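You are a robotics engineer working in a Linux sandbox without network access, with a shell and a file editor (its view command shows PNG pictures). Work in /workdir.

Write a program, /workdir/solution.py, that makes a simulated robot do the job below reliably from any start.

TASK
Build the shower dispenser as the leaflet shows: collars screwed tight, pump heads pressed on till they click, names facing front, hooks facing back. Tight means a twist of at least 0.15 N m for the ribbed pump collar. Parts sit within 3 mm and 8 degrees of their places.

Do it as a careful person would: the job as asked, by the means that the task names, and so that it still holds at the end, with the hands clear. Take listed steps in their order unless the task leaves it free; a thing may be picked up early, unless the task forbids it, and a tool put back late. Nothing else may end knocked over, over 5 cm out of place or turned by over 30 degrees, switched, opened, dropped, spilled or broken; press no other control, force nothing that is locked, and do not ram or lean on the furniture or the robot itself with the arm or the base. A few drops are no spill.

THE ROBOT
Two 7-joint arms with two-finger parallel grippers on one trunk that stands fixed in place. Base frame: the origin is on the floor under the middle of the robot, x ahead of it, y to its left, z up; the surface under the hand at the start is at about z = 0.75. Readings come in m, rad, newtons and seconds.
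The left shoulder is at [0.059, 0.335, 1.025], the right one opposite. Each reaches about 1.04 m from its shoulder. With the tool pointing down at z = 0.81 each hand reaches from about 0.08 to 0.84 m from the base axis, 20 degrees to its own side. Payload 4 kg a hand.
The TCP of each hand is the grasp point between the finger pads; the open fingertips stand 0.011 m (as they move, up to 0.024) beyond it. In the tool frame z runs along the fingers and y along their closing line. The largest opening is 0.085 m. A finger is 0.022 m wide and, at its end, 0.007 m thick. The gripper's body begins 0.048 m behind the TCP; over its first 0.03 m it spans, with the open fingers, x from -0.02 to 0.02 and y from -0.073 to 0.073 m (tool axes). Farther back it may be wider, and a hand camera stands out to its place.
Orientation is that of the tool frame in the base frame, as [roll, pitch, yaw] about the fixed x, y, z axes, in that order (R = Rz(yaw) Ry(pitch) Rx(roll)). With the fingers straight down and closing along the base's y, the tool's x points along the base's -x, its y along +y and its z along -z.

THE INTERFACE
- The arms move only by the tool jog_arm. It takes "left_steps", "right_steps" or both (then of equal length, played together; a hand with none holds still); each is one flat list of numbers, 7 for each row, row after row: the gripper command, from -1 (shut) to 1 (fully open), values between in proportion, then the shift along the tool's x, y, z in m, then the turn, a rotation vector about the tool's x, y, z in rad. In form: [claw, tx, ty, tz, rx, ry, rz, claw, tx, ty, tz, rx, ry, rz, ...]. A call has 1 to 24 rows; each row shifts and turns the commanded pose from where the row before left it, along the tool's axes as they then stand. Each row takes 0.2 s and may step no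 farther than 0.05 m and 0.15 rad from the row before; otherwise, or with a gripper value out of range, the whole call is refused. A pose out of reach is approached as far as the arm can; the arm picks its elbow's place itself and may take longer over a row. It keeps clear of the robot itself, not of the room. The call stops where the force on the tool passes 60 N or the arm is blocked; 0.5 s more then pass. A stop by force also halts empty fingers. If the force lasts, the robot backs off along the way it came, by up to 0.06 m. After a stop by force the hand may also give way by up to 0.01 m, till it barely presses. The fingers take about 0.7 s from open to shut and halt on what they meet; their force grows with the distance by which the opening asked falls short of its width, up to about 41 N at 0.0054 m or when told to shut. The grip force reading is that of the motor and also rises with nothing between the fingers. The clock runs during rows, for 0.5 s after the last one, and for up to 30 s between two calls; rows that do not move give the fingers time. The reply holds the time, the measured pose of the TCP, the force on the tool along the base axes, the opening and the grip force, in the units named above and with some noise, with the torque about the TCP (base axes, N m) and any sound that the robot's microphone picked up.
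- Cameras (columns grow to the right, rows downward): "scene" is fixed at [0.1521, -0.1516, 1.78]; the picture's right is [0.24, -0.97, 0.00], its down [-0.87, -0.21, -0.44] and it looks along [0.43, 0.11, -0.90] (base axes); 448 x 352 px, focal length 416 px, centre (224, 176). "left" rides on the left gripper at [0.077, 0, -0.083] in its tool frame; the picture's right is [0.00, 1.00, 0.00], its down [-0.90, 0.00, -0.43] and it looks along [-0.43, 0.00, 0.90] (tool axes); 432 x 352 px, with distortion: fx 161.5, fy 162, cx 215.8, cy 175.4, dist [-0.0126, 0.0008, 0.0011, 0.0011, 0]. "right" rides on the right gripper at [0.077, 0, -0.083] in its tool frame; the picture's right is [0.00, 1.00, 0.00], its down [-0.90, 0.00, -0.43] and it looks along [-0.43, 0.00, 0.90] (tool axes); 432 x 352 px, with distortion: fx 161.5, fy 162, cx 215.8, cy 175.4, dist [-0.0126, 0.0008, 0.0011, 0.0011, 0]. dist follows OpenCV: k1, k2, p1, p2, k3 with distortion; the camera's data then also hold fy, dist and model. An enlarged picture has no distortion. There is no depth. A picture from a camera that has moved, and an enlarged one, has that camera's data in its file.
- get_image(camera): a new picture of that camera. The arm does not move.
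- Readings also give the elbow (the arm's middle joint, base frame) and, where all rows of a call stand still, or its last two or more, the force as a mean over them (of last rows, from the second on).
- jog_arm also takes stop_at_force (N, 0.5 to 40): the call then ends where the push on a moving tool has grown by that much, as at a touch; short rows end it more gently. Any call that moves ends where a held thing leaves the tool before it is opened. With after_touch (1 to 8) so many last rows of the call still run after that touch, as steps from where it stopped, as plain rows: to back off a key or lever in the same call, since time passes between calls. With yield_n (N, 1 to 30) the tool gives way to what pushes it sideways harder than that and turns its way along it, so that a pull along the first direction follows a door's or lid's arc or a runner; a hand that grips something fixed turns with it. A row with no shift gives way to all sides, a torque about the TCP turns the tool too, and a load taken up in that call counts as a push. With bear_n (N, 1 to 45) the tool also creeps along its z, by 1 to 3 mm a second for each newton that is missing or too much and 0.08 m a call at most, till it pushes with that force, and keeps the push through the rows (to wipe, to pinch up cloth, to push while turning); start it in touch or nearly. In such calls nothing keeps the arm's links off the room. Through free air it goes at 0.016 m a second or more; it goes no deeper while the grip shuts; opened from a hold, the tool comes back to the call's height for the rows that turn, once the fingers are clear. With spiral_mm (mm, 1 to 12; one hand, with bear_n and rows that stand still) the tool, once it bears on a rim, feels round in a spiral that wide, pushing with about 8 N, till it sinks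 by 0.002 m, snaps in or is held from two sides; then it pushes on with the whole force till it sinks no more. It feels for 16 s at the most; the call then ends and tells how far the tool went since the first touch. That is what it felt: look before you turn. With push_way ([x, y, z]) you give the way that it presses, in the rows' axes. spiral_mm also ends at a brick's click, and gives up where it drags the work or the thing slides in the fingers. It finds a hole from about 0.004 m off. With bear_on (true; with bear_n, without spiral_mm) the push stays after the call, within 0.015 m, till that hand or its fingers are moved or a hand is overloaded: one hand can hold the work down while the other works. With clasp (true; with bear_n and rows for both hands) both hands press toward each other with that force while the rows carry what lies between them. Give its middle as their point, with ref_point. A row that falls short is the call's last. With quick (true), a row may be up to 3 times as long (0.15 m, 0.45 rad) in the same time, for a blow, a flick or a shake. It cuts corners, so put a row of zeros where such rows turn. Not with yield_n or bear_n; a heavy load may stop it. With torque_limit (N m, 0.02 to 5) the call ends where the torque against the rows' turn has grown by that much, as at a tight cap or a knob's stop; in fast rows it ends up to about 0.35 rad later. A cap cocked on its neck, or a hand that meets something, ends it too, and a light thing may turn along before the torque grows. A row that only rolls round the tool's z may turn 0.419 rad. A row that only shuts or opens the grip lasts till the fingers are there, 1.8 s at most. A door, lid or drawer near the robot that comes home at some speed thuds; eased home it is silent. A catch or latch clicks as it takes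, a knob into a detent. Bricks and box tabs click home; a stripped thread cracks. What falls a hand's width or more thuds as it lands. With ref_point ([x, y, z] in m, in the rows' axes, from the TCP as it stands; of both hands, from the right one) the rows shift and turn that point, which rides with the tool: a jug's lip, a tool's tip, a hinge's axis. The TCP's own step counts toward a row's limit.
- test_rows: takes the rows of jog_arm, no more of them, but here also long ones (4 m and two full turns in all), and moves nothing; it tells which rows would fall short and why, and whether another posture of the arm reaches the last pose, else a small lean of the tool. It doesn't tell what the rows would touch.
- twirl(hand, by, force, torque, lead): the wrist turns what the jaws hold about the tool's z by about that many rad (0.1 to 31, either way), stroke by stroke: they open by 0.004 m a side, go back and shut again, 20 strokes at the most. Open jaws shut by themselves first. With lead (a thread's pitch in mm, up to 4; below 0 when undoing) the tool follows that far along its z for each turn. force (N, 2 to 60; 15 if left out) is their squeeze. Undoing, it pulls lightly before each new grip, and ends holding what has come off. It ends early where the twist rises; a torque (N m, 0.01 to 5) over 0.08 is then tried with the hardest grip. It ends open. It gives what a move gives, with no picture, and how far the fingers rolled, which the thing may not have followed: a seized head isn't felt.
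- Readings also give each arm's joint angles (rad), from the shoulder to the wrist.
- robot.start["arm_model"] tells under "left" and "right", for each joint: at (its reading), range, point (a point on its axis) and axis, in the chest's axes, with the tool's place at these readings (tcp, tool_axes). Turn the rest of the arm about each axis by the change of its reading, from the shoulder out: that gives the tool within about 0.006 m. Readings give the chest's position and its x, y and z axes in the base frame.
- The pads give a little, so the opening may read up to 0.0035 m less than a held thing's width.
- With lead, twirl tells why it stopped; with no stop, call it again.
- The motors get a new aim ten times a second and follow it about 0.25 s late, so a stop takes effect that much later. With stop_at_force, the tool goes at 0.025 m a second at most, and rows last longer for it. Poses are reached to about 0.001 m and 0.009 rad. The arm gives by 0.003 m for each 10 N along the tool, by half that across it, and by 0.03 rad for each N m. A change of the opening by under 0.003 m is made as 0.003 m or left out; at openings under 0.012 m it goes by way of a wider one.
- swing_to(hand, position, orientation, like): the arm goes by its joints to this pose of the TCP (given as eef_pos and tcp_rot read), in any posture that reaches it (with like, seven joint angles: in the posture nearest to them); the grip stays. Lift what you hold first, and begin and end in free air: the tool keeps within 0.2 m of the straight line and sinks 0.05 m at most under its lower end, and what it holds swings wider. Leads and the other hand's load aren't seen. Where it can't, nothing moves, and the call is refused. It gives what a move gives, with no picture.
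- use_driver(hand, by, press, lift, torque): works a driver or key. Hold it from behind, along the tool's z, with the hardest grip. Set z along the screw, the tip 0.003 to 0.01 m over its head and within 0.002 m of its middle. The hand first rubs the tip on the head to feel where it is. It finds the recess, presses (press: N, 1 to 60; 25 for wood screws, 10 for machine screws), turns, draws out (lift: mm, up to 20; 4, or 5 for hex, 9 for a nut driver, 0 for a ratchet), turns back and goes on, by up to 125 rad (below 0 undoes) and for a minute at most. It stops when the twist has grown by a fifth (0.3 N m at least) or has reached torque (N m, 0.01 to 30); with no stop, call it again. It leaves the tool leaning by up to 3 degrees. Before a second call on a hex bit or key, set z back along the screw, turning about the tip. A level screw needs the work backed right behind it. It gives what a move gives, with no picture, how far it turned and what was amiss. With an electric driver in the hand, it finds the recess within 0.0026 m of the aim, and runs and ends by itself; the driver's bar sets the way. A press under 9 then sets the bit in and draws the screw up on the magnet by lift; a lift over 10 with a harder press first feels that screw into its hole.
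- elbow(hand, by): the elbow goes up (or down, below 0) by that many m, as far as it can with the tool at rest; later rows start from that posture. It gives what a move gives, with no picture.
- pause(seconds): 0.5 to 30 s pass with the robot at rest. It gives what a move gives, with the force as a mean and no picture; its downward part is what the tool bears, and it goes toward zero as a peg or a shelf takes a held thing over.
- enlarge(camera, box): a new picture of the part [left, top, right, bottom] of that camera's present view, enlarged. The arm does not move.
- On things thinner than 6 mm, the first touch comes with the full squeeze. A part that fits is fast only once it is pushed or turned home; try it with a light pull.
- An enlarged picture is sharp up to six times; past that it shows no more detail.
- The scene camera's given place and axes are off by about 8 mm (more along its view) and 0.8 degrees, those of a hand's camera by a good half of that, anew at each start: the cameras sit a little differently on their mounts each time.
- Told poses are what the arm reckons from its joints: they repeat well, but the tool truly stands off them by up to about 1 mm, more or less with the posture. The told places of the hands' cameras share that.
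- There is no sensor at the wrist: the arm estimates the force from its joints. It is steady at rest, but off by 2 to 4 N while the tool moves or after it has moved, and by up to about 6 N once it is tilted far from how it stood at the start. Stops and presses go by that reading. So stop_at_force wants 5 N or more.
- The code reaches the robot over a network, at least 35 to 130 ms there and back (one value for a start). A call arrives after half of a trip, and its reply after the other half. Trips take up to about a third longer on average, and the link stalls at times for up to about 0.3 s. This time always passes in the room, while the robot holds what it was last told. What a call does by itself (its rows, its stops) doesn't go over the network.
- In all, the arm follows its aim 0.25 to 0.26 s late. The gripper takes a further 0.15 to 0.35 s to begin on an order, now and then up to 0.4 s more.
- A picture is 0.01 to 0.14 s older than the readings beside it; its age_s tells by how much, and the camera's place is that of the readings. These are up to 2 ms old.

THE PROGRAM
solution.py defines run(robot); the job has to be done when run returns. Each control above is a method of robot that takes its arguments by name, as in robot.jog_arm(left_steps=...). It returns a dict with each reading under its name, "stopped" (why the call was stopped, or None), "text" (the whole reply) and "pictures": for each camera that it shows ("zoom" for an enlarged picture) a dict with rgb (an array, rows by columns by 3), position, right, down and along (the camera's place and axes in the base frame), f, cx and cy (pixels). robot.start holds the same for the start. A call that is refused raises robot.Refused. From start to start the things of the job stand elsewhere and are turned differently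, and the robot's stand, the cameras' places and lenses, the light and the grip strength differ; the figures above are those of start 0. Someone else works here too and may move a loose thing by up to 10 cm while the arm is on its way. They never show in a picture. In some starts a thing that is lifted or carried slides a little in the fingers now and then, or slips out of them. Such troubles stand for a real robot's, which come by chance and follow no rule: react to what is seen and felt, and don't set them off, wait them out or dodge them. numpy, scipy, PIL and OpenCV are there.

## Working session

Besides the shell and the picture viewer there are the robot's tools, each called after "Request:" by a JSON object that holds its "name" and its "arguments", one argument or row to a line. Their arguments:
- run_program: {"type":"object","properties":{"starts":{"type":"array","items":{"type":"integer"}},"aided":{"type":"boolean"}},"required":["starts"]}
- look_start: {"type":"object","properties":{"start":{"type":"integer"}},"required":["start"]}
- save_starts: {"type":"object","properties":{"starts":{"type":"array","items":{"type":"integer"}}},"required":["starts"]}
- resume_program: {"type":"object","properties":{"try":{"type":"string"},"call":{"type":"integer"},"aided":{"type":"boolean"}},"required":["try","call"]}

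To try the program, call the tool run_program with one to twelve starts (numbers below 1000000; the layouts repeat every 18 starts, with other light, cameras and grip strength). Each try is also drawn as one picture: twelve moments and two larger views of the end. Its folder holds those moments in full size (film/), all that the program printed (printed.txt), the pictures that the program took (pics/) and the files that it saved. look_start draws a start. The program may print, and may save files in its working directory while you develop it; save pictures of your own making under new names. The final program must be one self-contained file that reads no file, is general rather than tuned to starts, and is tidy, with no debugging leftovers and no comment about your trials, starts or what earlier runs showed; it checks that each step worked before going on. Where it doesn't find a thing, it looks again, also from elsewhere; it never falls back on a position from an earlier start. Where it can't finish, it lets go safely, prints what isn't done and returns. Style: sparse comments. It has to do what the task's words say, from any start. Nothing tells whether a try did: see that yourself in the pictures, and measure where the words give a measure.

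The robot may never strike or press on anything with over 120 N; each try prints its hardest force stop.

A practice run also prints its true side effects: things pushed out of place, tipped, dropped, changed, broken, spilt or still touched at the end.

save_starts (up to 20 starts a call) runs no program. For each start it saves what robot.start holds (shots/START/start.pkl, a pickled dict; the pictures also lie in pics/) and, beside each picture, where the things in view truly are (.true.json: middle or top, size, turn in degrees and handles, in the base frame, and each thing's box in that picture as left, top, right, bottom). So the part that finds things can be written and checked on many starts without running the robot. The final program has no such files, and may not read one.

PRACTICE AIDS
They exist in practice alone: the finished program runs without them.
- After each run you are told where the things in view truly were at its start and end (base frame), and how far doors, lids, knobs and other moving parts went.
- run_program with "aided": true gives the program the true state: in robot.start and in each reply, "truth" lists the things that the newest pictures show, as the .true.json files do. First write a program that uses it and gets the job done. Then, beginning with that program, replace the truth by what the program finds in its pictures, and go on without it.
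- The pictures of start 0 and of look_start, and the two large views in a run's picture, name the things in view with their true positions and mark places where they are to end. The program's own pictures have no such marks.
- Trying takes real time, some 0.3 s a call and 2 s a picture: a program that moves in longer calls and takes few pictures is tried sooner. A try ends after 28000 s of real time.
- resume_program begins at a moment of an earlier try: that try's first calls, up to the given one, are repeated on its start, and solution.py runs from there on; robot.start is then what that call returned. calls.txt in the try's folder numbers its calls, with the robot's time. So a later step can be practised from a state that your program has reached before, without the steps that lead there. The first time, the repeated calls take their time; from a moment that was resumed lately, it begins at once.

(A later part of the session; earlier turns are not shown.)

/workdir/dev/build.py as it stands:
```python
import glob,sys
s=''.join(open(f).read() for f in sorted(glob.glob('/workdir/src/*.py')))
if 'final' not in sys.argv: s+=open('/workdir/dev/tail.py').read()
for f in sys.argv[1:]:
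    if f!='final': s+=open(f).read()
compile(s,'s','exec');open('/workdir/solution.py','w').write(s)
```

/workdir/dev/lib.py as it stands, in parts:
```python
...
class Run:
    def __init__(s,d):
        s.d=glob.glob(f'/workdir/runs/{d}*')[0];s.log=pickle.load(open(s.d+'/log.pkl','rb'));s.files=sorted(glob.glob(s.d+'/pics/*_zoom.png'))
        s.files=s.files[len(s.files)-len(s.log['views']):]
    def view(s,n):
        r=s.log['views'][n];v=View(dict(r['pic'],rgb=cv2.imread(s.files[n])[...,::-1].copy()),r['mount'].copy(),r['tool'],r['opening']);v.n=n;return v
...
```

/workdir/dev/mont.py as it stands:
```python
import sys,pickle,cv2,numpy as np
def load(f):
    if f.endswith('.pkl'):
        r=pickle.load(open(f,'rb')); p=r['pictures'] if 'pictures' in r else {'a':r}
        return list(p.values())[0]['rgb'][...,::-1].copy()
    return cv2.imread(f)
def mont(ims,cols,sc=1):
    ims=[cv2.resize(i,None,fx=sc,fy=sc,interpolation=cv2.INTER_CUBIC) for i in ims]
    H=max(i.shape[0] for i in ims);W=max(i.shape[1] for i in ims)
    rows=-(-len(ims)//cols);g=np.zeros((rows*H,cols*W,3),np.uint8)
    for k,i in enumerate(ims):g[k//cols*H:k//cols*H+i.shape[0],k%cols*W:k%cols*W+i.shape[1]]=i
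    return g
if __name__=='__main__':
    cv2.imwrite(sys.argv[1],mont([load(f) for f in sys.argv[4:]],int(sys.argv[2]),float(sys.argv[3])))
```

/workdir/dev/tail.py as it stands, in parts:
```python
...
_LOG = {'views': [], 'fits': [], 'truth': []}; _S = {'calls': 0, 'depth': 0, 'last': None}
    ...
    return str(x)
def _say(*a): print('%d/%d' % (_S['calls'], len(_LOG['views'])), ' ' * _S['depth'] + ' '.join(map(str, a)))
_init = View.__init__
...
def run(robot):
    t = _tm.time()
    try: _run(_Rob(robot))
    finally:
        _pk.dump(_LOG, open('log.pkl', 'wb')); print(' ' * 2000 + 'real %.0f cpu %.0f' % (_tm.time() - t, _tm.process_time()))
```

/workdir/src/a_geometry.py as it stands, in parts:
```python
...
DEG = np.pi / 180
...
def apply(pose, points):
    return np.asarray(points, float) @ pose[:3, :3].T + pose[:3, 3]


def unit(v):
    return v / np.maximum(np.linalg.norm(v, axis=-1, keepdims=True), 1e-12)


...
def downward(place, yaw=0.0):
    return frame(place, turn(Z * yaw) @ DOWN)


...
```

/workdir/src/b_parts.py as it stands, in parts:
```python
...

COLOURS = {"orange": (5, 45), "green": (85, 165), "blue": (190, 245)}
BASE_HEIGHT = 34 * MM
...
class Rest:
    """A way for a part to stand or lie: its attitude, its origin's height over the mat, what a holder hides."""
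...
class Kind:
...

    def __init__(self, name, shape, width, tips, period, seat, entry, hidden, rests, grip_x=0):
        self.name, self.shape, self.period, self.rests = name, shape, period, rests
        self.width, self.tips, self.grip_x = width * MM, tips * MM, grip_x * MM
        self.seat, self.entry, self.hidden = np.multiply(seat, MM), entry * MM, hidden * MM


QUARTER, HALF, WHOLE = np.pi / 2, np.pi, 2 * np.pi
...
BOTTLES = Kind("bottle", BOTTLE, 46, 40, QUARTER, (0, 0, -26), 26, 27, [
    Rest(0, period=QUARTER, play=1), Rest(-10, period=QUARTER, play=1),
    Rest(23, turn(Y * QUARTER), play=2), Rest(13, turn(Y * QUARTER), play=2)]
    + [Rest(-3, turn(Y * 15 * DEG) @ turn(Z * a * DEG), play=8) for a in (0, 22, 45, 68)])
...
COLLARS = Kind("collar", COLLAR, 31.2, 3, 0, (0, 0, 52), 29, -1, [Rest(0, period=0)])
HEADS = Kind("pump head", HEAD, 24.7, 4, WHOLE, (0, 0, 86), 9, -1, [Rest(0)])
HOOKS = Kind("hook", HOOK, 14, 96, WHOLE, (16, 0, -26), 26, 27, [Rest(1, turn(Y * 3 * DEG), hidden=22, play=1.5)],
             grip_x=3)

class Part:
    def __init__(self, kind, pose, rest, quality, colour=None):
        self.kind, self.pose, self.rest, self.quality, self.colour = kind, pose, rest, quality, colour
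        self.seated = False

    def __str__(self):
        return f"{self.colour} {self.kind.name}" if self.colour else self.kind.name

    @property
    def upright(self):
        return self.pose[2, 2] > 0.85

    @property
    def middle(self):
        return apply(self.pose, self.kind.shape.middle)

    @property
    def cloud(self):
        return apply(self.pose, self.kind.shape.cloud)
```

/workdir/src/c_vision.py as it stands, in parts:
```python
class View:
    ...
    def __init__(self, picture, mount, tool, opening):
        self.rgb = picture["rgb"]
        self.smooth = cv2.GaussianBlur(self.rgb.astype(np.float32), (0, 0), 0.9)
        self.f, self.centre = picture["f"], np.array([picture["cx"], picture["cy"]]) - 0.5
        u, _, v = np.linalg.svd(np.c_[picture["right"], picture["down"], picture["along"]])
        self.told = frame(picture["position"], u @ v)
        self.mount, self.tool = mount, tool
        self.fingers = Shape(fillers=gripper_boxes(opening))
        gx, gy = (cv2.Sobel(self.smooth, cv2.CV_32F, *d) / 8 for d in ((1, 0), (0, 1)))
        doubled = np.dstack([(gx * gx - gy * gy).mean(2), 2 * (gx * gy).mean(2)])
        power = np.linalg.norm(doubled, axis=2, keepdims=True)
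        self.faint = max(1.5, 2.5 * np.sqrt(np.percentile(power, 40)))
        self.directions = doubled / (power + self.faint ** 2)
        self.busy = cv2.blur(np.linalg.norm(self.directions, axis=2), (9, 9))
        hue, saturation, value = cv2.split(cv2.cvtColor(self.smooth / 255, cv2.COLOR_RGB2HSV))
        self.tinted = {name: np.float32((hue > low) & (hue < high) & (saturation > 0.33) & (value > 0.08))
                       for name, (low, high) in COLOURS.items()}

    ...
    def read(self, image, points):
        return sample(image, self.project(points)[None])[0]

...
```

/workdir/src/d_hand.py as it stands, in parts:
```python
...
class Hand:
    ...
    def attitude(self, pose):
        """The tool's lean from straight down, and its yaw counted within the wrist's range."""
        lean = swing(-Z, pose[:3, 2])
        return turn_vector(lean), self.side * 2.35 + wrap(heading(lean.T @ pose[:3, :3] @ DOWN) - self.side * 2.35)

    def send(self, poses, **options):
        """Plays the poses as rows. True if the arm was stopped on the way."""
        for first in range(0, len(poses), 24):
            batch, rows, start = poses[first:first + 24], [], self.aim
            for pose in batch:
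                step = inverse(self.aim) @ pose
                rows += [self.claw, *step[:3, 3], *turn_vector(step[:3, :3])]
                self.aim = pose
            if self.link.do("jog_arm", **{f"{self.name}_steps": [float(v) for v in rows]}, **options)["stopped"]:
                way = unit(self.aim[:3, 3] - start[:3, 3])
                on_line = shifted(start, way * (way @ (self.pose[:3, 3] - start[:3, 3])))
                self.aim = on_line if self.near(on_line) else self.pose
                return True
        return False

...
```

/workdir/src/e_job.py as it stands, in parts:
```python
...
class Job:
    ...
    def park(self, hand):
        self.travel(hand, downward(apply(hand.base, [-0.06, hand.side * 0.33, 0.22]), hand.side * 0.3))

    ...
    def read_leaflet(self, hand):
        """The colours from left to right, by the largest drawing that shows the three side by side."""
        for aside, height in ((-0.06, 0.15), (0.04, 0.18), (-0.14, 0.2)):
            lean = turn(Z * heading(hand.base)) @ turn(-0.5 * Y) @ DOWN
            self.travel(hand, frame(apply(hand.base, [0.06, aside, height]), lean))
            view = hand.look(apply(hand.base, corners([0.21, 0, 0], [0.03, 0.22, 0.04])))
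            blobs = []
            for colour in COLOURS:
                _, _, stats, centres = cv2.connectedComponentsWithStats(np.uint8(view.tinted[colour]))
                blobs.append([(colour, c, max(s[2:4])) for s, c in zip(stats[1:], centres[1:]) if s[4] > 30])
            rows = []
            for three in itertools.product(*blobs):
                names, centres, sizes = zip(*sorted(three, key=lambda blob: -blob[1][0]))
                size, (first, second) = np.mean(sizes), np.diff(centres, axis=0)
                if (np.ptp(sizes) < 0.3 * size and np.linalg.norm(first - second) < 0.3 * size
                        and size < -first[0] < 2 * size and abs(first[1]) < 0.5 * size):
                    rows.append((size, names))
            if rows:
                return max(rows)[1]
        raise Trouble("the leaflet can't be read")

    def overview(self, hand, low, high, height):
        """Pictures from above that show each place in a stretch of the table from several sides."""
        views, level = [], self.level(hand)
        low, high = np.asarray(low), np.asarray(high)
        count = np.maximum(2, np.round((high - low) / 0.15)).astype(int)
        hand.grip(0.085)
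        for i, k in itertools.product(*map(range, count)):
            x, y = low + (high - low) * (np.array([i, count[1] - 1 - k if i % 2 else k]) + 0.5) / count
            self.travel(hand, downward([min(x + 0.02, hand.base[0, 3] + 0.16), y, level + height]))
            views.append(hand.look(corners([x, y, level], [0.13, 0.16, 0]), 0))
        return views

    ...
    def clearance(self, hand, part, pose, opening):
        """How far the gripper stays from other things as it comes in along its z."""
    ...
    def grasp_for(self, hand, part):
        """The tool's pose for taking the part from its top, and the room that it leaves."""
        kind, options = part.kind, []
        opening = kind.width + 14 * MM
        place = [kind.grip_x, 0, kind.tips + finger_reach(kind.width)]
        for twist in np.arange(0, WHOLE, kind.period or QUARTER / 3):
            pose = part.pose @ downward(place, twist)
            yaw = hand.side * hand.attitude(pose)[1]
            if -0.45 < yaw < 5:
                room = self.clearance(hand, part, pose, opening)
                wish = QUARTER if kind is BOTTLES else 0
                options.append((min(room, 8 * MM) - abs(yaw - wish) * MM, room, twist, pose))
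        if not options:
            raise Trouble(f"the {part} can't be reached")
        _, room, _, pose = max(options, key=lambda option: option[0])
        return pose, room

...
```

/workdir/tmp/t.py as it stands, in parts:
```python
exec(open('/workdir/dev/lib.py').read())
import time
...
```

Request:
{"name": "run_program", "arguments": {
  "starts": [19,25,23],
  "aided": true
}}

```text
start 19: the program ran to its end; ended at 37 s after 24 calls; force stops 0; side effects: none; picture: runs/009_start19/film.png
truly, at the start (base frame, m): orange dispenser bottle middle [0.689, 0.394, 0.803], turned 2.0 degrees; neck seal middle [0.535, 0.315, 0.775], turned -90.0 degrees; dispenser pump middle [0.44, -0.215, 0.814], turned -90.0 degrees; orange name plate middle [0.455, 0.155, 0.78], turned -90.0 degrees; green dispenser bottle middle [0.65, 0.155, 0.803], turned -90.0 degrees; neck seal middle [0.535, 0.235, 0.775], turned -90.0 degrees; dispenser pump middle [0.44, -0.295, 0.814], turned -90.0 degrees; green name plate middle [0.455, 0.315, 0.78], turned -90.0 degrees; blue dispenser bottle middle [0.623, 0.291, 0.803], turned -166.0 degrees; neck seal middle [0.535, 0.155, 0.775], turned -90.0 degrees; dispenser pump middle [0.44, -0.375, 0.814], turned -90.0 degrees; blue name plate middle [0.455, 0.235, 0.78], turned -90.0 degrees; hanging hook middle [0.679, -0.255, 0.814], turned -90.0 degrees; hanging hook middle [0.679, -0.335, 0.814], turned -90.0 degrees; ribbed pump collar middle [0.59, -0.215, 0.769], turned -90.0 degrees; pump head middle [0.507, -0.215, 0.77], turned -90.0 degrees
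truly, at the end (base frame, m): orange dispenser bottle middle [0.689, 0.394, 0.803], turned 2.0 degrees; neck seal middle [0.535, 0.315, 0.775], turned -90.0 degrees; dispenser pump middle [0.44, -0.215, 0.814], turned -90.0 degrees; orange name plate middle [0.455, 0.155, 0.78], turned -90.0 degrees; green dispenser bottle middle [0.65, 0.155, 0.803], turned -90.0 degrees; neck seal middle [0.535, 0.235, 0.775], turned -90.0 degrees; dispenser pump middle [0.44, -0.295, 0.814], turned -90.0 degrees; green name plate middle [0.455, 0.315, 0.78], turned -90.0 degrees; blue dispenser bottle middle [0.623, 0.291, 0.803], turned -166.0 degrees; neck seal middle [0.535, 0.155, 0.775], turned -90.0 degrees; dispenser pump middle [0.44, -0.375, 0.814], turned -90.0 degrees; blue name plate middle [0.455, 0.235, 0.78], turned -90.0 degrees; hanging hook middle [0.679, -0.255, 0.814], turned -90.0 degrees; hanging hook middle [0.679, -0.335, 0.814], turned -90.0 degrees; ribbed pump collar middle [0.59, -0.215, 0.769], turned -90.0 degrees; pump head middle [0.507, -0.215, 0.77], turned -90.0 degrees
17/7  > jog_arm 5 [528.9  85.7 817.9] w0.0 F [1.0, -1.0, 0.9] ['touch']
18/7 calibrate r -> None
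18/7 mount [-3.5 -2.3 -4.3 -3.8  4.5  4.3] base [541.0 -24.5 794.1|-0.0 0.0 0.3]
24/10  !! read_leaflet the leaflet can't be read
Not done: the leaflet can't be read
                                                                                                                                                                                                                                                                                                                                                                                                                                                                                                                                                                                                                                                                                                                                                                                                                                                                                                                                                                                                                                                                                                                                                                                                                                                                                                                                                                                                                                                                                                                                                                                                                                                                                                                                                                                                                                                                                                                                                                                                                                                                                real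 37 cpu 2

start 25: the program ran to its end; ended at 58 s after 41 calls; force stops 0; side effects: none; picture: runs/009_start25/film.png
truly, at the start (base frame, m): orange dispenser bottle middle [0.65, 0.235, 0.803], turned -90.0 degrees; neck seal middle [0.535, 0.315, 0.775], turned -90.0 degrees; dispenser pump middle [0.44, -0.215, 0.814], turned -90.0 degrees; orange name plate middle [0.455, 0.155, 0.78], turned -90.0 degrees; green dispenser bottle middle [0.65, 0.155, 0.803], turned -90.0 degrees; neck seal middle [0.535, 0.235, 0.775], turned -90.0 degrees; dispenser pump middle [0.44, -0.295, 0.814], turned -90.0 degrees; green name plate middle [0.455, 0.315, 0.78], turned -90.0 degrees; blue dispenser bottle middle [0.65, 0.391, 0.803], turned -76.0 degrees; neck seal middle [0.535, 0.155, 0.775], turned -90.0 degrees; dispenser pump middle [0.44, -0.375, 0.814], turned -90.0 degrees; blue name plate middle [0.455, 0.235, 0.78], turned -90.0 degrees; hanging hook middle [0.679, -0.255, 0.814], turned -90.0 degrees; hanging hook middle [0.679, -0.335, 0.814], turned -90.0 degrees; ribbed pump collar middle [0.59, -0.215, 0.769], turned -90.0 degrees; pump head middle [0.507, -0.215, 0.77], turned -90.0 degrees
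truly, at the end (base frame, m): orange dispenser bottle middle [0.65, 0.235, 0.803], turned -90.0 degrees; neck seal middle [0.535, 0.315, 0.775], turned -90.0 degrees; dispenser pump middle [0.44, -0.215, 0.814], turned -90.0 degrees; orange name plate middle [0.455, 0.155, 0.78], turned -90.0 degrees; green dispenser bottle middle [0.65, 0.155, 0.803], turned -90.0 degrees; neck seal middle [0.535, 0.235, 0.775], turned -90.0 degrees; dispenser pump middle [0.44, -0.295, 0.814], turned -90.0 degrees; green name plate middle [0.455, 0.315, 0.78], turned -90.0 degrees; blue dispenser bottle middle [0.65, 0.391, 0.803], turned -76.0 degrees; neck seal middle [0.535, 0.155, 0.775], turned -90.0 degrees; dispenser pump middle [0.44, -0.375, 0.814], turned -90.0 degrees; blue name plate middle [0.455, 0.235, 0.78], turned -90.0 degrees; hanging hook middle [0.679, -0.255, 0.814], turned -90.0 degrees; hanging hook middle [0.679, -0.335, 0.814], turned -90.0 degrees; ribbed pump collar middle [0.59, -0.215, 0.769], turned -90.0 degrees; pump head middle [0.507, -0.215, 0.77], turned -90.0 degrees
']
38/14 > jog_arm  [ 693.9 -521.1  957.8] w85.3 F [-1.2, -0.5, 0.4] ['right hand out of reach, approached as far as the arm can: row 1 (row 1: joint 7 at its end (1 is at the shoulder); short by 0.007 m and 0.017 rad)']
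40/14 > jog_arm  [ 694.6 -519.3  957.7] w85.3 F [-1.9, -1.0, -0.7] ['right hand out of reach, approached as far as the arm can: row 1 (row 1: joint 7 at its end (1 is at the shoulder); short by 0.007 m and 0.017 rad)']
Not done: the right arm can't reach its place
                                                                                                                                                                                                                                                                                                                                                                                                                                                                                                                                                                                                                                                                                                                                                                                                                                                                                                                                                                                                                                                                                                                                                                                                                                                                                                                                                                                                                                                                                                                                                                                                                                                                                                                                                                                                                                                                                                                                                                                                                                                                                real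 54 cpu 3

start 23: the program ran to its end; ended at 39 s after 24 calls; force stops 0; side effects: none; picture: runs/009_start23/film.png
truly, at the start (base frame, m): orange dispenser bottle middle [0.696, 0.302, 0.803], turned 30.0 degrees; neck seal middle [0.535, 0.365, 0.775], turned -90.0 degrees; dispenser pump middle [0.44, -0.165, 0.814], turned -90.0 degrees; orange name plate middle [0.455, 0.205, 0.78], turned -90.0 degrees; green dispenser bottle middle [0.629, 0.209, 0.803], turned 165.0 degrees; neck seal middle [0.535, 0.285, 0.775], turned -90.0 degrees; dispenser pump middle [0.44, -0.245, 0.814], turned -90.0 degrees; green name plate middle [0.455, 0.365, 0.78], turned -90.0 degrees; blue dispenser bottle middle [0.65, 0.419, 0.803], turned -111.0 degrees; neck seal middle [0.535, 0.205, 0.775], turned -90.0 degrees; dispenser pump middle [0.44, -0.325, 0.814], turned -90.0 degrees; blue name plate middle [0.455, 0.285, 0.78], turned -90.0 degrees; hanging hook middle [0.679, -0.205, 0.814], turned -90.0 degrees; hanging hook middle [0.679, -0.285, 0.814], turned -90.0 degrees; ribbed pump collar middle [0.59, -0.165, 0.769], turned -90.0 degrees; pump head middle [0.507, -0.165, 0.77], turned -90.0 degrees
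truly, at the end (base frame, m): orange dispenser bottle middle [0.696, 0.302, 0.803], turned 30.0 degrees; neck seal middle [0.535, 0.365, 0.775], turned -90.0 degrees; dispenser pump middle [0.44, -0.165, 0.814], turned -90.0 degrees; orange name plate middle [0.455, 0.205, 0.78], turned -90.0 degrees; green dispenser bottle middle [0.629, 0.209, 0.803], turned 165.0 degrees; neck seal middle [0.535, 0.285, 0.775], turned -90.0 degrees; dispenser pump middle [0.44, -0.245, 0.814], turned -90.0 degrees; green name plate middle [0.455, 0.365, 0.78], turned -90.0 degrees; blue dispenser bottle middle [0.65, 0.419, 0.803], turned -111.0 degrees; neck seal middle [0.535, 0.205, 0.775], turned -90.0 degrees; dispenser pump middle [0.44, -0.325, 0.814], turned -90.0 degrees; blue name plate middle [0.455, 0.285, 0.78], turned -90.0 degrees; hanging hook middle [0.679, -0.205, 0.814], turned -90.0 degrees; hanging hook middle [0.679, -0.285, 0.814], turned -90.0 degrees; ribbed pump collar middle [0.59, -0.165, 0.769], turned -90.0 degrees; pump head middle [0.507, -0.165, 0.77], turned -90.0 degrees
17/7  > jog_arm 5 [530.6 133.6 818.1] w0.0 F [1.0, -0.6, 2.0] ['touch']
18/7 calibrate r -> None
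18/7 mount [ 1.2  2.8  1.6  3.4 -0.9 -3.8] base [542.1 24.1 794.3|-0.0 -0.0 0.0]
24/10  !! read_leaflet the leaflet can't be read
Not done: the leaflet can't be read
                                                                                                                                                                                                                                                                                                                                                                                                                                                                                                                                                                                                                                                                                                                                                                                                                                                                                                                                                                                                                                                                                                                                                                                                                                                                                                                                                                                                                                                                                                                                                                                                                                                                                                                                                                                                                                                                                                                                                                                                                                                                                real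 37 cpu 2
```

```bash
cd /workdir && python3 - <<'E'
p='dev/tail.py';s=open(p).read()
s=s.replace("def _say(*a): print('%d/%d' % (_S['calls'], len(_LOG['views'])), ' ' * _S['depth'] + ' '.join(map(str, a)))",
"_OUT = open('log.txt', 'w')\ndef _say(*a): _OUT.write('%d/%d ' % (_S['calls'], len(_LOG['views'])) + ' ' * _S['depth'] + ' '.join(map(str, a)) + '\\n'); _OUT.flush()")
s=s.replace("print(' ' * 2000 + 'real %.0f cpu %.0f'","print('real %.0f cpu %.0f'")
open(p,'w').write(s)
p='dev/lib.py';s=open(p).read()
s=s.replace("glob.glob(f'/workdir/runs/{d}*')[0]","(glob.glob(f'/workdir/runs/{d}')+glob.glob(f'/workdir/runs/{d}*'))[0]")
open(p,'w').write(s)
E
cut -c1-250 runs/009_start25/printed.txt | head -12; python3 dev/mont.py tmp/a.png 3 0.9 $(ls runs/009_start19/pics/*_zoom.png | tail -3) $(ls runs/009_start23/pics/*_zoom.png | tail -3); python3 -c "
import pickle
d=pickle.load(open('shots/7/start.pkl','rb'))
for j in d['arm_model']['right']['joints'] if 'joints' in d['arm_model']['right'] else d['arm_model']['right']: print(j)"
```

```text
17/7  > jog_arm 5 [529.4  84.  817.8] w0.0 F [-2.5, -0.3, 0.2] ['touch']
18/7 calibrate r -> None
18/7 mount [ 3.1  0.2 -1.1 -5.1  1.6 -9.3] base [541.4 -26.0 794.0|0.0 -0.0 0.1]
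20/8 read_leaflet r -> (orange green blue)
34/14 > jog_arm  [ 692.3 -519.2  958.8] w85.3 F [-1.5, -1.2, 0.8] ['right hand out of reach, approached as far as the arm can: row 4 (row 4: joint 7 at its end (1 is at the shoulder); short by 0.009 m and 0.0 rad)']
36/14 > jog_arm  [ 693.5 -519.8  959.2] w85.3 F [-1.6, 0.4, -0.1] ['right hand out of reach, approached as far as the arm can: row 1 (row 1: joint 7 at its end (1 is at the shoulder); short by 0.008 m and 0.0 rad)']
38/14 > jog_arm  [ 693.9 -521.1  957.8] w85.3 F [-1.2, -0.5, 0.4] ['right hand out of reach, approached as far as the arm can: row 1 (row 1: joint 7 at its end (1 is at the shoulder); short by 0.007 m and 0.017 rad)']
40/14 > jog_arm  [ 694.6 -519.3  957.7] w85.3 F [-1.9, -1.0, -0.7] ['right hand out of reach, approached as far as the arm can: row 1 (row 1: joint 7 at its end (1 is at the shoulder); short by 0.007 m and 0.017 rad)']
Not done: the right arm can't reach its place
                                                                                                                                                                                                                                                          
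at
range
point
axis
slides
tcp
tool_axes
```

View /workdir/tmp/a.png

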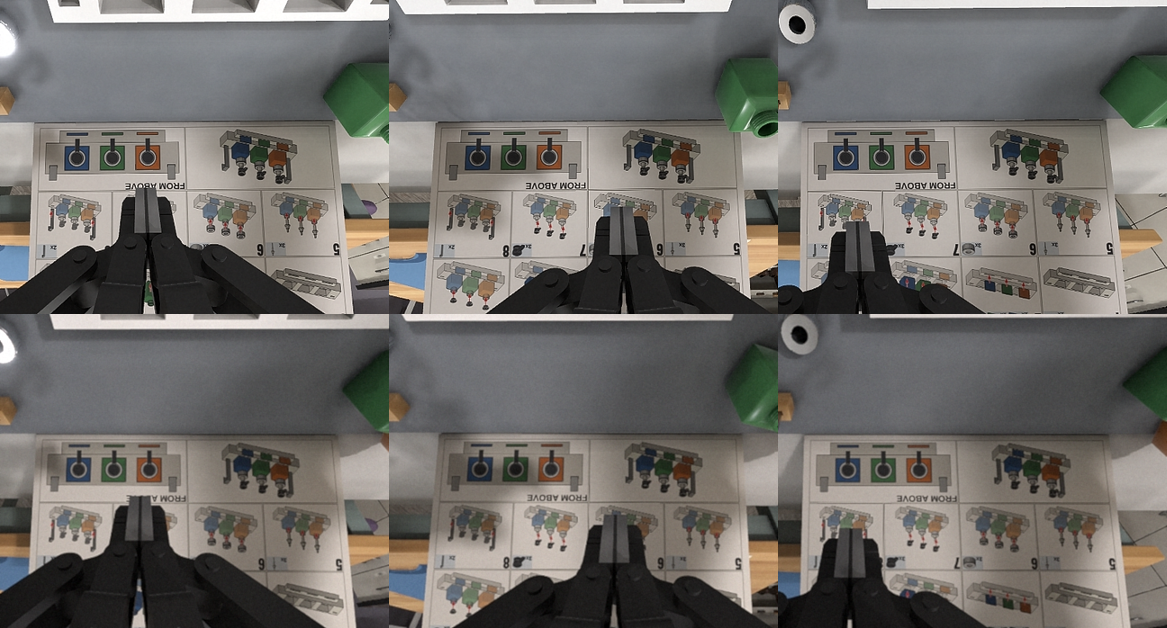

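```bash
cd /workdir && cat > tmp/t.py <<'E'
exec(open('/workdir/dev/lib.py').read())
for d in ('009_start19','009_start23','009_start25','008'):
    v=Run(d).view(7)
    hsv=cv2.cvtColor(v.smooth/255,cv2.COLOR_RGB2HSV)
    print(d,'paper',v.smooth[150:200,190:230].reshape(-1,3).mean(0),'mat',v.smooth[60:100,100:300].reshape(-1,3).mean(0),hsv[60:100,100:300].reshape(-1,3).mean(0))
    for c,(lo,hi) in COLOURS.items():
        m=(hsv[...,0]>lo)&(hsv[...,0]<hi)&(hsv[...,1]>.22);m[:150]=0;m[200:]=0;m[:,:60]=0;m[:,190:]=0
        print('  ',c,m.sum(),np.percentile(hsv[m],[25,50,75],axis=0).T.round(2).tolist())
d=pickle.load(open('shots/7/start.pkl','rb'))
for h in ('left','right'): print(d['arm_model'][h]['range'],d['arm_model'][h]['at'])
E
python3 tmp/t.py
```

```text
009_start19 paper [176.34 169.65 163.13] mat [124.02 127.3  132.05] [215.54   0.06   0.52]
   orange 523 [[20.72, 21.11, 21.56], [0.4, 0.56, 0.63], [0.45, 0.47, 0.51]]
   green 320 [[116.33, 119.05, 120.48], [0.27, 0.3, 0.33], [0.32, 0.33, 0.34]]
   blue 380 [[215.94, 216.62, 217.52], [0.34, 0.42, 0.48], [0.31, 0.33, 0.35]]
009_start23 paper [145.14 137.11 128.72] mat [100.98 101.72 104.42] [227.22   0.03   0.41]
   orange 585 [[20.35, 20.92, 21.45], [0.34, 0.5, 0.61], [0.44, 0.48, 0.5]]
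   green 307 [[107.55, 111.44, 114.73], [0.26, 0.3, 0.33], [0.32, 0.33, 0.34]]
   blue 324 [[215.97, 216.89, 217.85], [0.29, 0.38, 0.44], [0.31, 0.33, 0.34]]
009_start25 paper [158.76 147.64 133.37] mat [113.72 111.89 108.6 ] [38.7   0.05  0.45]
   orange 844 [[21.65, 23.19, 29.29], [0.24, 0.43, 0.62], [0.41, 0.43, 0.46]]
   green 336 [[98.21, 102.28, 106.97], [0.31, 0.34, 0.37], [0.28, 0.29, 0.3]]
   blue 290 [[213.86, 214.4, 215.28], [0.3, 0.36, 0.42], [0.26, 0.27, 0.29]]
008 paper [138.81 135.53 121.95] mat [ 97.34 100.72  98.43] [138.8    0.03   0.39]
   orange 633 [[23.87, 25.11, 28.6], [0.35, 0.55, 0.66], [0.3, 0.31, 0.33]]
   green 421 [[99.04, 105.75, 109.83], [0.29, 0.35, 0.39], [0.2, 0.21, 0.22]]
   blue 319 [[209.52, 210.8, 211.9], [0.32, 0.4, 0.46], [0.2, 0.21, 0.22]]
[[-3.05433, 3.05433], [-2.19911, 2.19911], [-3.05433, 3.05433], [0.03491, 2.53073], [-3.05433, 3.05433], [-2.04204, 2.04204], [-3.05433, 3.05433]] [-0.57788, 0.46129, -1.1472, 1.42087, 0.41888, 1.52297, 2.59408]
[[-3.05433, 3.05433], [-2.19911, 2.19911], [-3.05433, 3.05433], [0.03491, 2.53073], [-3.05433, 3.05433], [-2.04204, 2.04204], [-3.05433, 3.05433]] [-0.21049, 0.52569, -0.82153, 1.42506, 0.38572, 1.35664, 2.51642]
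```

```bash
cd /workdir && python3 - <<'E'
p='src/c_vision.py';s=open(p).read()
a=s.index('        hue, saturation, value =');b=s.index('    @property\n    def camera')
s=s[:a]+'''        greys = self.smooth[np.ptp(self.smooth, axis=2) < 0.25 * self.smooth.max(2)]
        cast = unit(np.median(greys, axis=0) + 1) * 3 ** 0.5 if len(greys) > 2000 else 1
        self.hue, self.saturation, self.value = cv2.split(
            cv2.cvtColor(np.float32(self.smooth / cast / 255), cv2.COLOR_RGB2HSV))
        self.tinted = {colour: self.tint(colour, COLOURS[colour][2]) for colour in COLOURS}

    def tint(self, colour, saturation):
        low, high, _ = COLOURS[colour]
        return np.float32((self.hue > low) & (self.hue < high) & (self.saturation > saturation) & (self.value > 0.08))

'''+s[b:]
open(p,'w').write(s)
p='src/b_parts.py';s=open(p).read()
s=s.replace('COLOURS = {"orange": (5, 45), "green": (85, 165), "blue": (190, 245)}','COLOURS = {"orange": (5, 45, 0.5), "green": (85, 165, 0.3), "blue": (190, 245, 0.35)}  # hues, least saturation')
s=s.replace('''rests, grip_x=0):
        self.name, self.shape, self.period, self.rests = name, shape, period, rests''','''rests, grip_x=0, twists=None):
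        self.name, self.shape, self.period, self.rests = name, shape, period, rests
        self.twists = np.arange(0, WHOLE, period or 15 * DEG) if twists is None else np.multiply(twists, DEG)''')
s=s.replace("9, -1, [Rest(0)])","9, -1, [Rest(0)],\n             twists=(-30, -15, 0, 15, 30, 150, 165, 180, 195, 210))")
s=s.replace("grip_x=3)","grip_x=3, twists=(0, 180))")
open(p,'w').write(s)
p='src/d_hand.py';s=open(p).read()
s=s.replace('''    def send(self''','''    def least_yaw(self, place):
        """How far the hand must be turned outward at a place for its last joint to stay in range."""
        return np.arctan2(self.side * place[1] - 0.335, place[0] - 0.059) - 0.24

    def easy(self, place):
        return downward(place, self.side * max(0, self.least_yaw(place) + 0.3))

    def send(self''')
open(p,'w').write(s)
p='src/e_job.py';s=open(p).read()
s=s.replace("downward(apply(hand.base, [-0.06, hand.side * 0.33, 0.22]), hand.side * 0.3)","hand.easy(apply(hand.base, [-0.06, hand.side * 0.33, 0.22]))")
s=s.replace("downward([min(x + 0.02, hand.base[0, 3] + 0.16), y, level + height])","hand.easy([min(x + 0.02, hand.base[0, 3] + 0.16), y, level + height])")
s=s.replace("np.uint8(view.tinted[colour])","np.uint8(view.tint(colour, 0.65 * COLOURS[colour][2]))")
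s=s.replace('''        for twist in np.arange(0, WHOLE, kind.period or QUARTER / 3):
            pose = part.pose @ downward(place, twist)
            yaw = hand.side * hand.attitude(pose)[1]
            if -0.45 < yaw < 5:
                room = self.clearance(hand, part, pose, opening)
                wish = QUARTER if kind is BOTTLES else 0
''','''        least = hand.least_yaw(part.middle)
        wish = QUARTER if kind is BOTTLES else max(0, least + 0.2)
        for twist in kind.twists:
            pose = part.pose @ downward(place, twist)
            yaw = hand.side * hand.attitude(pose)[1]
            if least < yaw < min(least + 5.3, 5.3):
                room = self.clearance(hand, part, pose, opening)
''')
open(p,'w').write(s)
E
cat > tmp/t.py <<'E'
exec(open('/workdir/dev/lib.py').read())
class J(Job):
    def __init__(s): pass
    def travel(s,*a): pass
class H:
    base=np.eye(4)
    def look(s,*a): return s.v
for d,ns in (('009_start19',(7,8,9)),('009_start23',(7,8,9)),('009_start25',(7,)),('008',(7,))):
  for n in ns:
    h=H();h.v=Run(d).view(n)
    try: print(d,n,J().read_leaflet(h))
    except Trouble as e: print(d,n,e)
E
python3 tmp/t.py; python3 dev/build.py
```

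```text
009_start19 7 ('orange', 'green', 'blue')
009_start19 8 ('orange', 'green', 'blue')
009_start19 9 ('orange', 'green', 'blue')
009_start23 7 ('orange', 'green', 'blue')
009_start23 8 ('orange', 'green', 'blue')
009_start23 9 ('orange', 'green', 'blue')
009_start25 7 ('orange', 'green', 'blue')
008 7 ('orange', 'green', 'blue')
```

Request:
{"name": "run_program", "arguments": {
  "starts": [19,25,23],
  "aided": true
}}

```text
start 19: the program ran to its end; ended at 924 s after 556 calls; force stops 0; side effects: disp collar1 is still touched; picture: runs/010_start19/film.png
truly, at the start (base frame, m): orange dispenser bottle middle [0.689, 0.394, 0.803], turned 2.0 degrees; neck seal middle [0.535, 0.315, 0.775], turned -90.0 degrees; dispenser pump middle [0.44, -0.215, 0.814], turned -90.0 degrees; orange name plate middle [0.455, 0.155, 0.78], turned -90.0 degrees; green dispenser bottle middle [0.65, 0.155, 0.803], turned -90.0 degrees; neck seal middle [0.535, 0.235, 0.775], turned -90.0 degrees; dispenser pump middle [0.44, -0.295, 0.814], turned -90.0 degrees; green name plate middle [0.455, 0.315, 0.78], turned -90.0 degrees; blue dispenser bottle middle [0.623, 0.291, 0.803], turned -166.0 degrees; neck seal middle [0.535, 0.155, 0.775], turned -90.0 degrees; dispenser pump middle [0.44, -0.375, 0.814], turned -90.0 degrees; blue name plate middle [0.455, 0.235, 0.78], turned -90.0 degrees; hanging hook middle [0.679, -0.255, 0.814], turned -90.0 degrees; hanging hook middle [0.679, -0.335, 0.814], turned -90.0 degrees; ribbed pump collar middle [0.59, -0.215, 0.769], turned -90.0 degrees; pump head middle [0.507, -0.215, 0.77], turned -90.0 degrees
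truly, at the end (base frame, m): orange dispenser bottle middle [0.54, 0.042, 0.811], turned -4.0 degrees; neck seal middle [0.535, 0.315, 0.775], turned -90.0 degrees; dispenser pump middle [0.54, 0.042, 0.837], turned -93.0 degrees; orange name plate middle [0.493, 0.047, 0.784], turned -95.0 degrees; green dispenser bottle middle [0.534, -0.025, 0.811], turned -95.0 degrees; neck seal middle [0.54, 0.042, 0.852], turned -107.0 degrees; dispenser pump middle [0.534, -0.025, 0.837], turned -93.0 degrees; green name plate middle [0.486, -0.021, 0.784], turned -95.0 degrees; blue dispenser bottle middle [0.527, -0.094, 0.811], turned 174.0 degrees; neck seal middle [0.534, -0.025, 0.852], turned -110.0 degrees; dispenser pump middle [0.528, -0.094, 0.834], turned -96.0 degrees; blue name plate middle [0.48, -0.089, 0.784], turned -95.0 degrees; hanging hook middle [0.68, -0.255, 0.814], turned -90.0 degrees; hanging hook middle [0.68, -0.336, 0.814], turned -90.0 degrees; ribbed pump collar middle [0.54, 0.042, 0.853], turned 79.0 degrees; pump head middle [0.507, -0.215, 0.77], turned -90.0 degrees
the neck seal isn't gripped
the neck seal isn't gripped
the neck seal isn't gripped
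Not done: the collar doesn't go in
real 1341 cpu 111

start 25: the program ran to its end; ended at 483 s after 333 calls; force stops 0; side effects: disp bottle2 is still touched; picture: runs/010_start25/film.png
truly, at the start (base frame, m): orange dispenser bottle middle [0.65, 0.235, 0.803], turned -90.0 degrees; neck seal middle [0.535, 0.315, 0.775], turned -90.0 degrees; dispenser pump middle [0.44, -0.215, 0.814], turned -90.0 degrees; orange name plate middle [0.455, 0.155, 0.78], turned -90.0 degrees; green dispenser bottle middle [0.65, 0.155, 0.803], turned -90.0 degrees; neck seal middle [0.535, 0.235, 0.775], turned -90.0 degrees; dispenser pump middle [0.44, -0.295, 0.814], turned -90.0 degrees; green name plate middle [0.455, 0.315, 0.78], turned -90.0 degrees; blue dispenser bottle middle [0.65, 0.391, 0.803], turned -76.0 degrees; neck seal middle [0.535, 0.155, 0.775], turned -90.0 degrees; dispenser pump middle [0.44, -0.375, 0.814], turned -90.0 degrees; blue name plate middle [0.455, 0.235, 0.78], turned -90.0 degrees; hanging hook middle [0.679, -0.255, 0.814], turned -90.0 degrees; hanging hook middle [0.679, -0.335, 0.814], turned -90.0 degrees; ribbed pump collar middle [0.59, -0.215, 0.769], turned -90.0 degrees; pump head middle [0.507, -0.215, 0.77], turned -90.0 degrees
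truly, at the end (base frame, m): orange dispenser bottle middle [0.542, 0.044, 0.811], turned -90.0 degrees; neck seal middle [0.535, 0.315, 0.775], turned -90.0 degrees; dispenser pump middle [0.44, -0.215, 0.814], turned -90.0 degrees; orange name plate middle [0.495, 0.044, 0.784], turned -90.0 degrees; green dispenser bottle middle [0.543, -0.024, 0.811], turned -90.0 degrees; neck seal middle [0.535, 0.235, 0.775], turned -90.0 degrees; dispenser pump middle [0.44, -0.295, 0.814], turned -90.0 degrees; green name plate middle [0.496, -0.024, 0.784], turned -90.0 degrees; blue dispenser bottle middle [0.544, -0.091, 0.814], turned -90.0 degrees; neck seal middle [0.535, 0.155, 0.775], turned -90.0 degrees; dispenser pump middle [0.44, -0.375, 0.814], turned -90.0 degrees; blue name plate middle [0.496, -0.093, 0.784], turned -90.0 degrees; hanging hook middle [0.68, -0.255, 0.814], turned -90.0 degrees; hanging hook middle [0.68, -0.335, 0.814], turned -90.0 degrees; ribbed pump collar middle [0.59, -0.215, 0.769], turned -90.0 degrees; pump head middle [0.507, -0.215, 0.77], turned -90.0 degrees
Not done: the blue bottle doesn't go in
real 833 cpu 88

start 23: the program ran to its end; ended at 1083 s after 641 calls; force stops 3, the hardest at 73 N; side effects: disp collar1 is still touched; picture: runs/010_start23/film.png
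truly, at the start (base frame, m): orange dispenser bottle middle [0.696, 0.302, 0.803], turned 30.0 degrees; neck seal middle [0.535, 0.365, 0.775], turned -90.0 degrees; dispenser pump middle [0.44, -0.165, 0.814], turned -90.0 degrees; orange name plate middle [0.455, 0.205, 0.78], turned -90.0 degrees; green dispenser bottle middle [0.629, 0.209, 0.803], turned 165.0 degrees; neck seal middle [0.535, 0.285, 0.775], turned -90.0 degrees; dispenser pump middle [0.44, -0.245, 0.814], turned -90.0 degrees; green name plate middle [0.455, 0.365, 0.78], turned -90.0 degrees; blue dispenser bottle middle [0.65, 0.419, 0.803], turned -111.0 degrees; neck seal middle [0.535, 0.205, 0.775], turned -90.0 degrees; dispenser pump middle [0.44, -0.325, 0.814], turned -90.0 degrees; blue name plate middle [0.455, 0.285, 0.78], turned -90.0 degrees; hanging hook middle [0.679, -0.205, 0.814], turned -90.0 degrees; hanging hook middle [0.679, -0.285, 0.814], turned -90.0 degrees; ribbed pump collar middle [0.59, -0.165, 0.769], turned -90.0 degrees; pump head middle [0.507, -0.165, 0.77], turned -90.0 degrees
truly, at the end (base frame, m): orange dispenser bottle middle [0.542, 0.092, 0.811], turned 85.0 degrees; neck seal middle [0.535, 0.365, 0.775], turned -90.0 degrees; dispenser pump middle [0.542, 0.093, 0.834], turned -102.0 degrees; orange name plate middle [0.495, 0.098, 0.784], turned -97.0 degrees; green dispenser bottle middle [0.534, 0.025, 0.811], turned 173.0 degrees; neck seal middle [0.535, 0.285, 0.775], turned -90.0 degrees; dispenser pump middle [0.536, 0.026, 0.835], turned -93.0 degrees; green name plate middle [0.487, 0.031, 0.784], turned -97.0 degrees; blue dispenser bottle middle [0.525, -0.042, 0.811], turned -97.0 degrees; neck seal middle [0.535, 0.205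, 0.775], turned -73.0 degrees; dispenser pump middle [0.525, -0.042, 0.834], turned -97.0 degrees; blue name plate middle [0.478, -0.037, 0.784], turned -97.0 degrees; hanging hook middle [0.68, -0.205, 0.814], turned -90.0 degrees; hanging hook middle [0.68, -0.285, 0.814], turned -90.0 degrees; ribbed pump collar middle [0.542, 0.092, 0.85], turned 79.0 degrees; pump head middle [0.507, -0.165, 0.77], turned -90.0 degrees
the neck seal isn't gripped
the neck seal isn't gripped
the neck seal isn't gripped
the neck seal isn't gripped
the neck seal isn't gripped
the neck seal isn't gripped
Not done: the collar doesn't go in
real 1485 cpu 122
```

```bash
cd /workdir && ls runs/010_start19 && cat > dev/log.sh <<'E'
#!/bin/bash
# log.sh RUNDIR from to : compact log
sed -n "${2:-1},${3:-9999}p" /workdir/runs/$1/log.txt | sed -e "s/name plate/plate/g; s/neck seal/seal/g; s/dispenser //g; s/jog_arm //; s/None//g; s/ -> *$//; s/-0\.0\b/0/g; s/\b0\.0\b/0/g; s/\['touch'\]//" | cut -c1-${4:-200}
E
chmod +x dev/log.sh; dev/log.sh 010_start19 1 20 330; grep -n "mount_part" runs/010_start19/log.txt | cut -c1-80
```

```text
calls.txt
film
film.png
log.pkl
log.txt
pics
printed.txt
solution.py
17/7  > 5 [529.9  85.8 818.1] w0.0 F [0.6, -0.2, 2.9] 
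18/7 calibrate r
18/7 mount [-3.3 -2.4 -4.7 -3.8  2.8  7.9] base [540.9 -24.3 794.3|0 0 0]
20/8 read_leaflet r -> (orange green blue)
39/17 spot 4.8s (pump[438.6 -214.4 762.4|-0.1 0.2 0]q0.68 pump[438.8 -294.5 762.2|-0.1 0.1 0]q0.67 pump[438.9 -374.4 762.4|0 0 0]q0.65 pump[798.5 -189.0 762.4|-0.1 -0.1 0]q0.33 pump[568.5 -211.7 762.2|0.3 0 0]q0.32)
39/17 spot 14.2s (hook[371.7 -585.4 761.4|1.8 3.6 90.1]q0.57 hook[735.3 -210.7 760.8|0.6 2.5 179.8]q0.51 hook[371.3 -243.8 762.5|0.1 3.8 -82.0]q0.33 hook[579.0 -214.7 761.9|1.1 3.6 174.7]q0.25 hook[367.8 -136.4 761.2|-0.6 2.9 178.1]q0.22)
39/17 spot 3.9s (collar[589.1 -294.5 760.0|0 0 0]q0.70 collar[589.0 -214.3 759.9|0 0.1 0]q0.67 collar[589.0 -374.4 760.2|0 0 0]q0.63 collar[763.5 -172.0 760.3|0 0 0]q0.28 collar[515.3 -294.2 760.5|0 0 0]q0.26)
39/17 spot 19.4s (pump head[518.9 -214.4 760.8|0 0.1 -0.5]q0.68 pump head[519.0 -294.4 760.7|0.1 0 0.4]q0.65 pump head[518.9 -374.4 761.1|0 0.2 -0.2]q0.63 pump head[736.4 -187.7 760.2|0 0 -172.3]q0.28 pump head[756.5 -170.6 760.2|0 0 -124.1]q0.25)
54/22  > 5 [528.8  86.  817.7] w0.0 F [-0.2, 2.0, 0.1] 
55/22 calibrate l
55/22 mount [ 1.6  1.3 -4.6  2.2  0.5  5.1] base [540.5 -24.2 793.9|0 0 -0.1]
74/31 spot 10.2s (orange bottle[687.2 394.4 760.8|0 0 1.2]q0.59)
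74/31 spot 9.9s (green bottle[648.1 155.3 760.9|-0.2 0.3 -0.3]q0.62)
74/31 spot 12.1s (blue bottle[621.2 291.7 761.0|0.2 0.3 13.4]q0.57)
74/31 spot 2.5s (orange plate[452.7 155.5 761.4|-0.3 1.1 0.2]q0.62 orange plate[717.3 395.3 762.8|-0.6 0.6 -2.9]q0.37 orange plate[749.0 91.6 762.0|0.2 0 167.5]q0.25 orange plate[683.0 393.3 761.9|0 0 12.0]q0.00)
74/31 spot 2.3s (green plate[453.5 315.8 762.0|-0.1 -0.4 0.5]q0.53 green plate[645.1 179.3 761.5|-0.4 -0.9 89.0]q0.33 green plate[653.6 127.8 761.8|0 0.1 102.8]q0.16 green plate[739.1 87.1 761.9|-0.2 0.1 23.7]q0.13 green plate[692.8 141.2 762.5|0.2 0.3 10.3]q0.07)
74/31 spot 2.5s (blue plate[453.4 235.8 762.0|-0.1 0 -0.1]q0.57 blue plate[644.6 300.1 762.0|0.1 0.3 20.6]q0.28 blue plate[623.7 260.9 761.8|0.6 -0.2 84.1]q0.12 blue plate[615.3 313.3 761.9|0.2 -0.1 116.6]q0.00)
74/31 spot 3.6s (seal[533.3 235.7 769.8|0 0 0]q0.68 seal[533.1 155.9 770.0|0 0 0]q0.67 seal[533.0 315.7 770.1|0 0 0]q0.67 seal[769.4 93.9 769.9|0 0 0]q0.37 seal[352.9 488.8 769.9|0 0 0]q0.29)
74/31 *mount_part l plate 1 orange t=139
74/31  *pick l orange plate[452.7 155.5 761.4|-0.3 1.1 0.2]q0.62 t=139
19:74/31 *mount_part l name plate 1 orange t=139
32:90/35 *mount_part l name plate 0 green t=192
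45:108/39 *mount_part l name plate -1 blue t=219
58:135/43 *mount_part l bottle 1 orange t=256
71:157/47 *mount_part l bottle 0 green t=291
84:178/51 *mount_part l bottle -1 blue t=322
96:195/55 *mount_part l neck seal -1 t=351
108:252/75 *mount_part l neck seal 0 t=429
126:298/89 *mount_part l neck seal 1 t=498
139:319/93 *mount_part r pump 1 t=527
153:341/97 *mount_part r pump 0 t=565
167:363/101 *mount_part r pump -1 t=603
180:387/105 *mount_part r collar 1 t=644
196:409/109 *mount_part r collar 0 t=752
232:556/112  !! mount_part the collar doesn't go in
```

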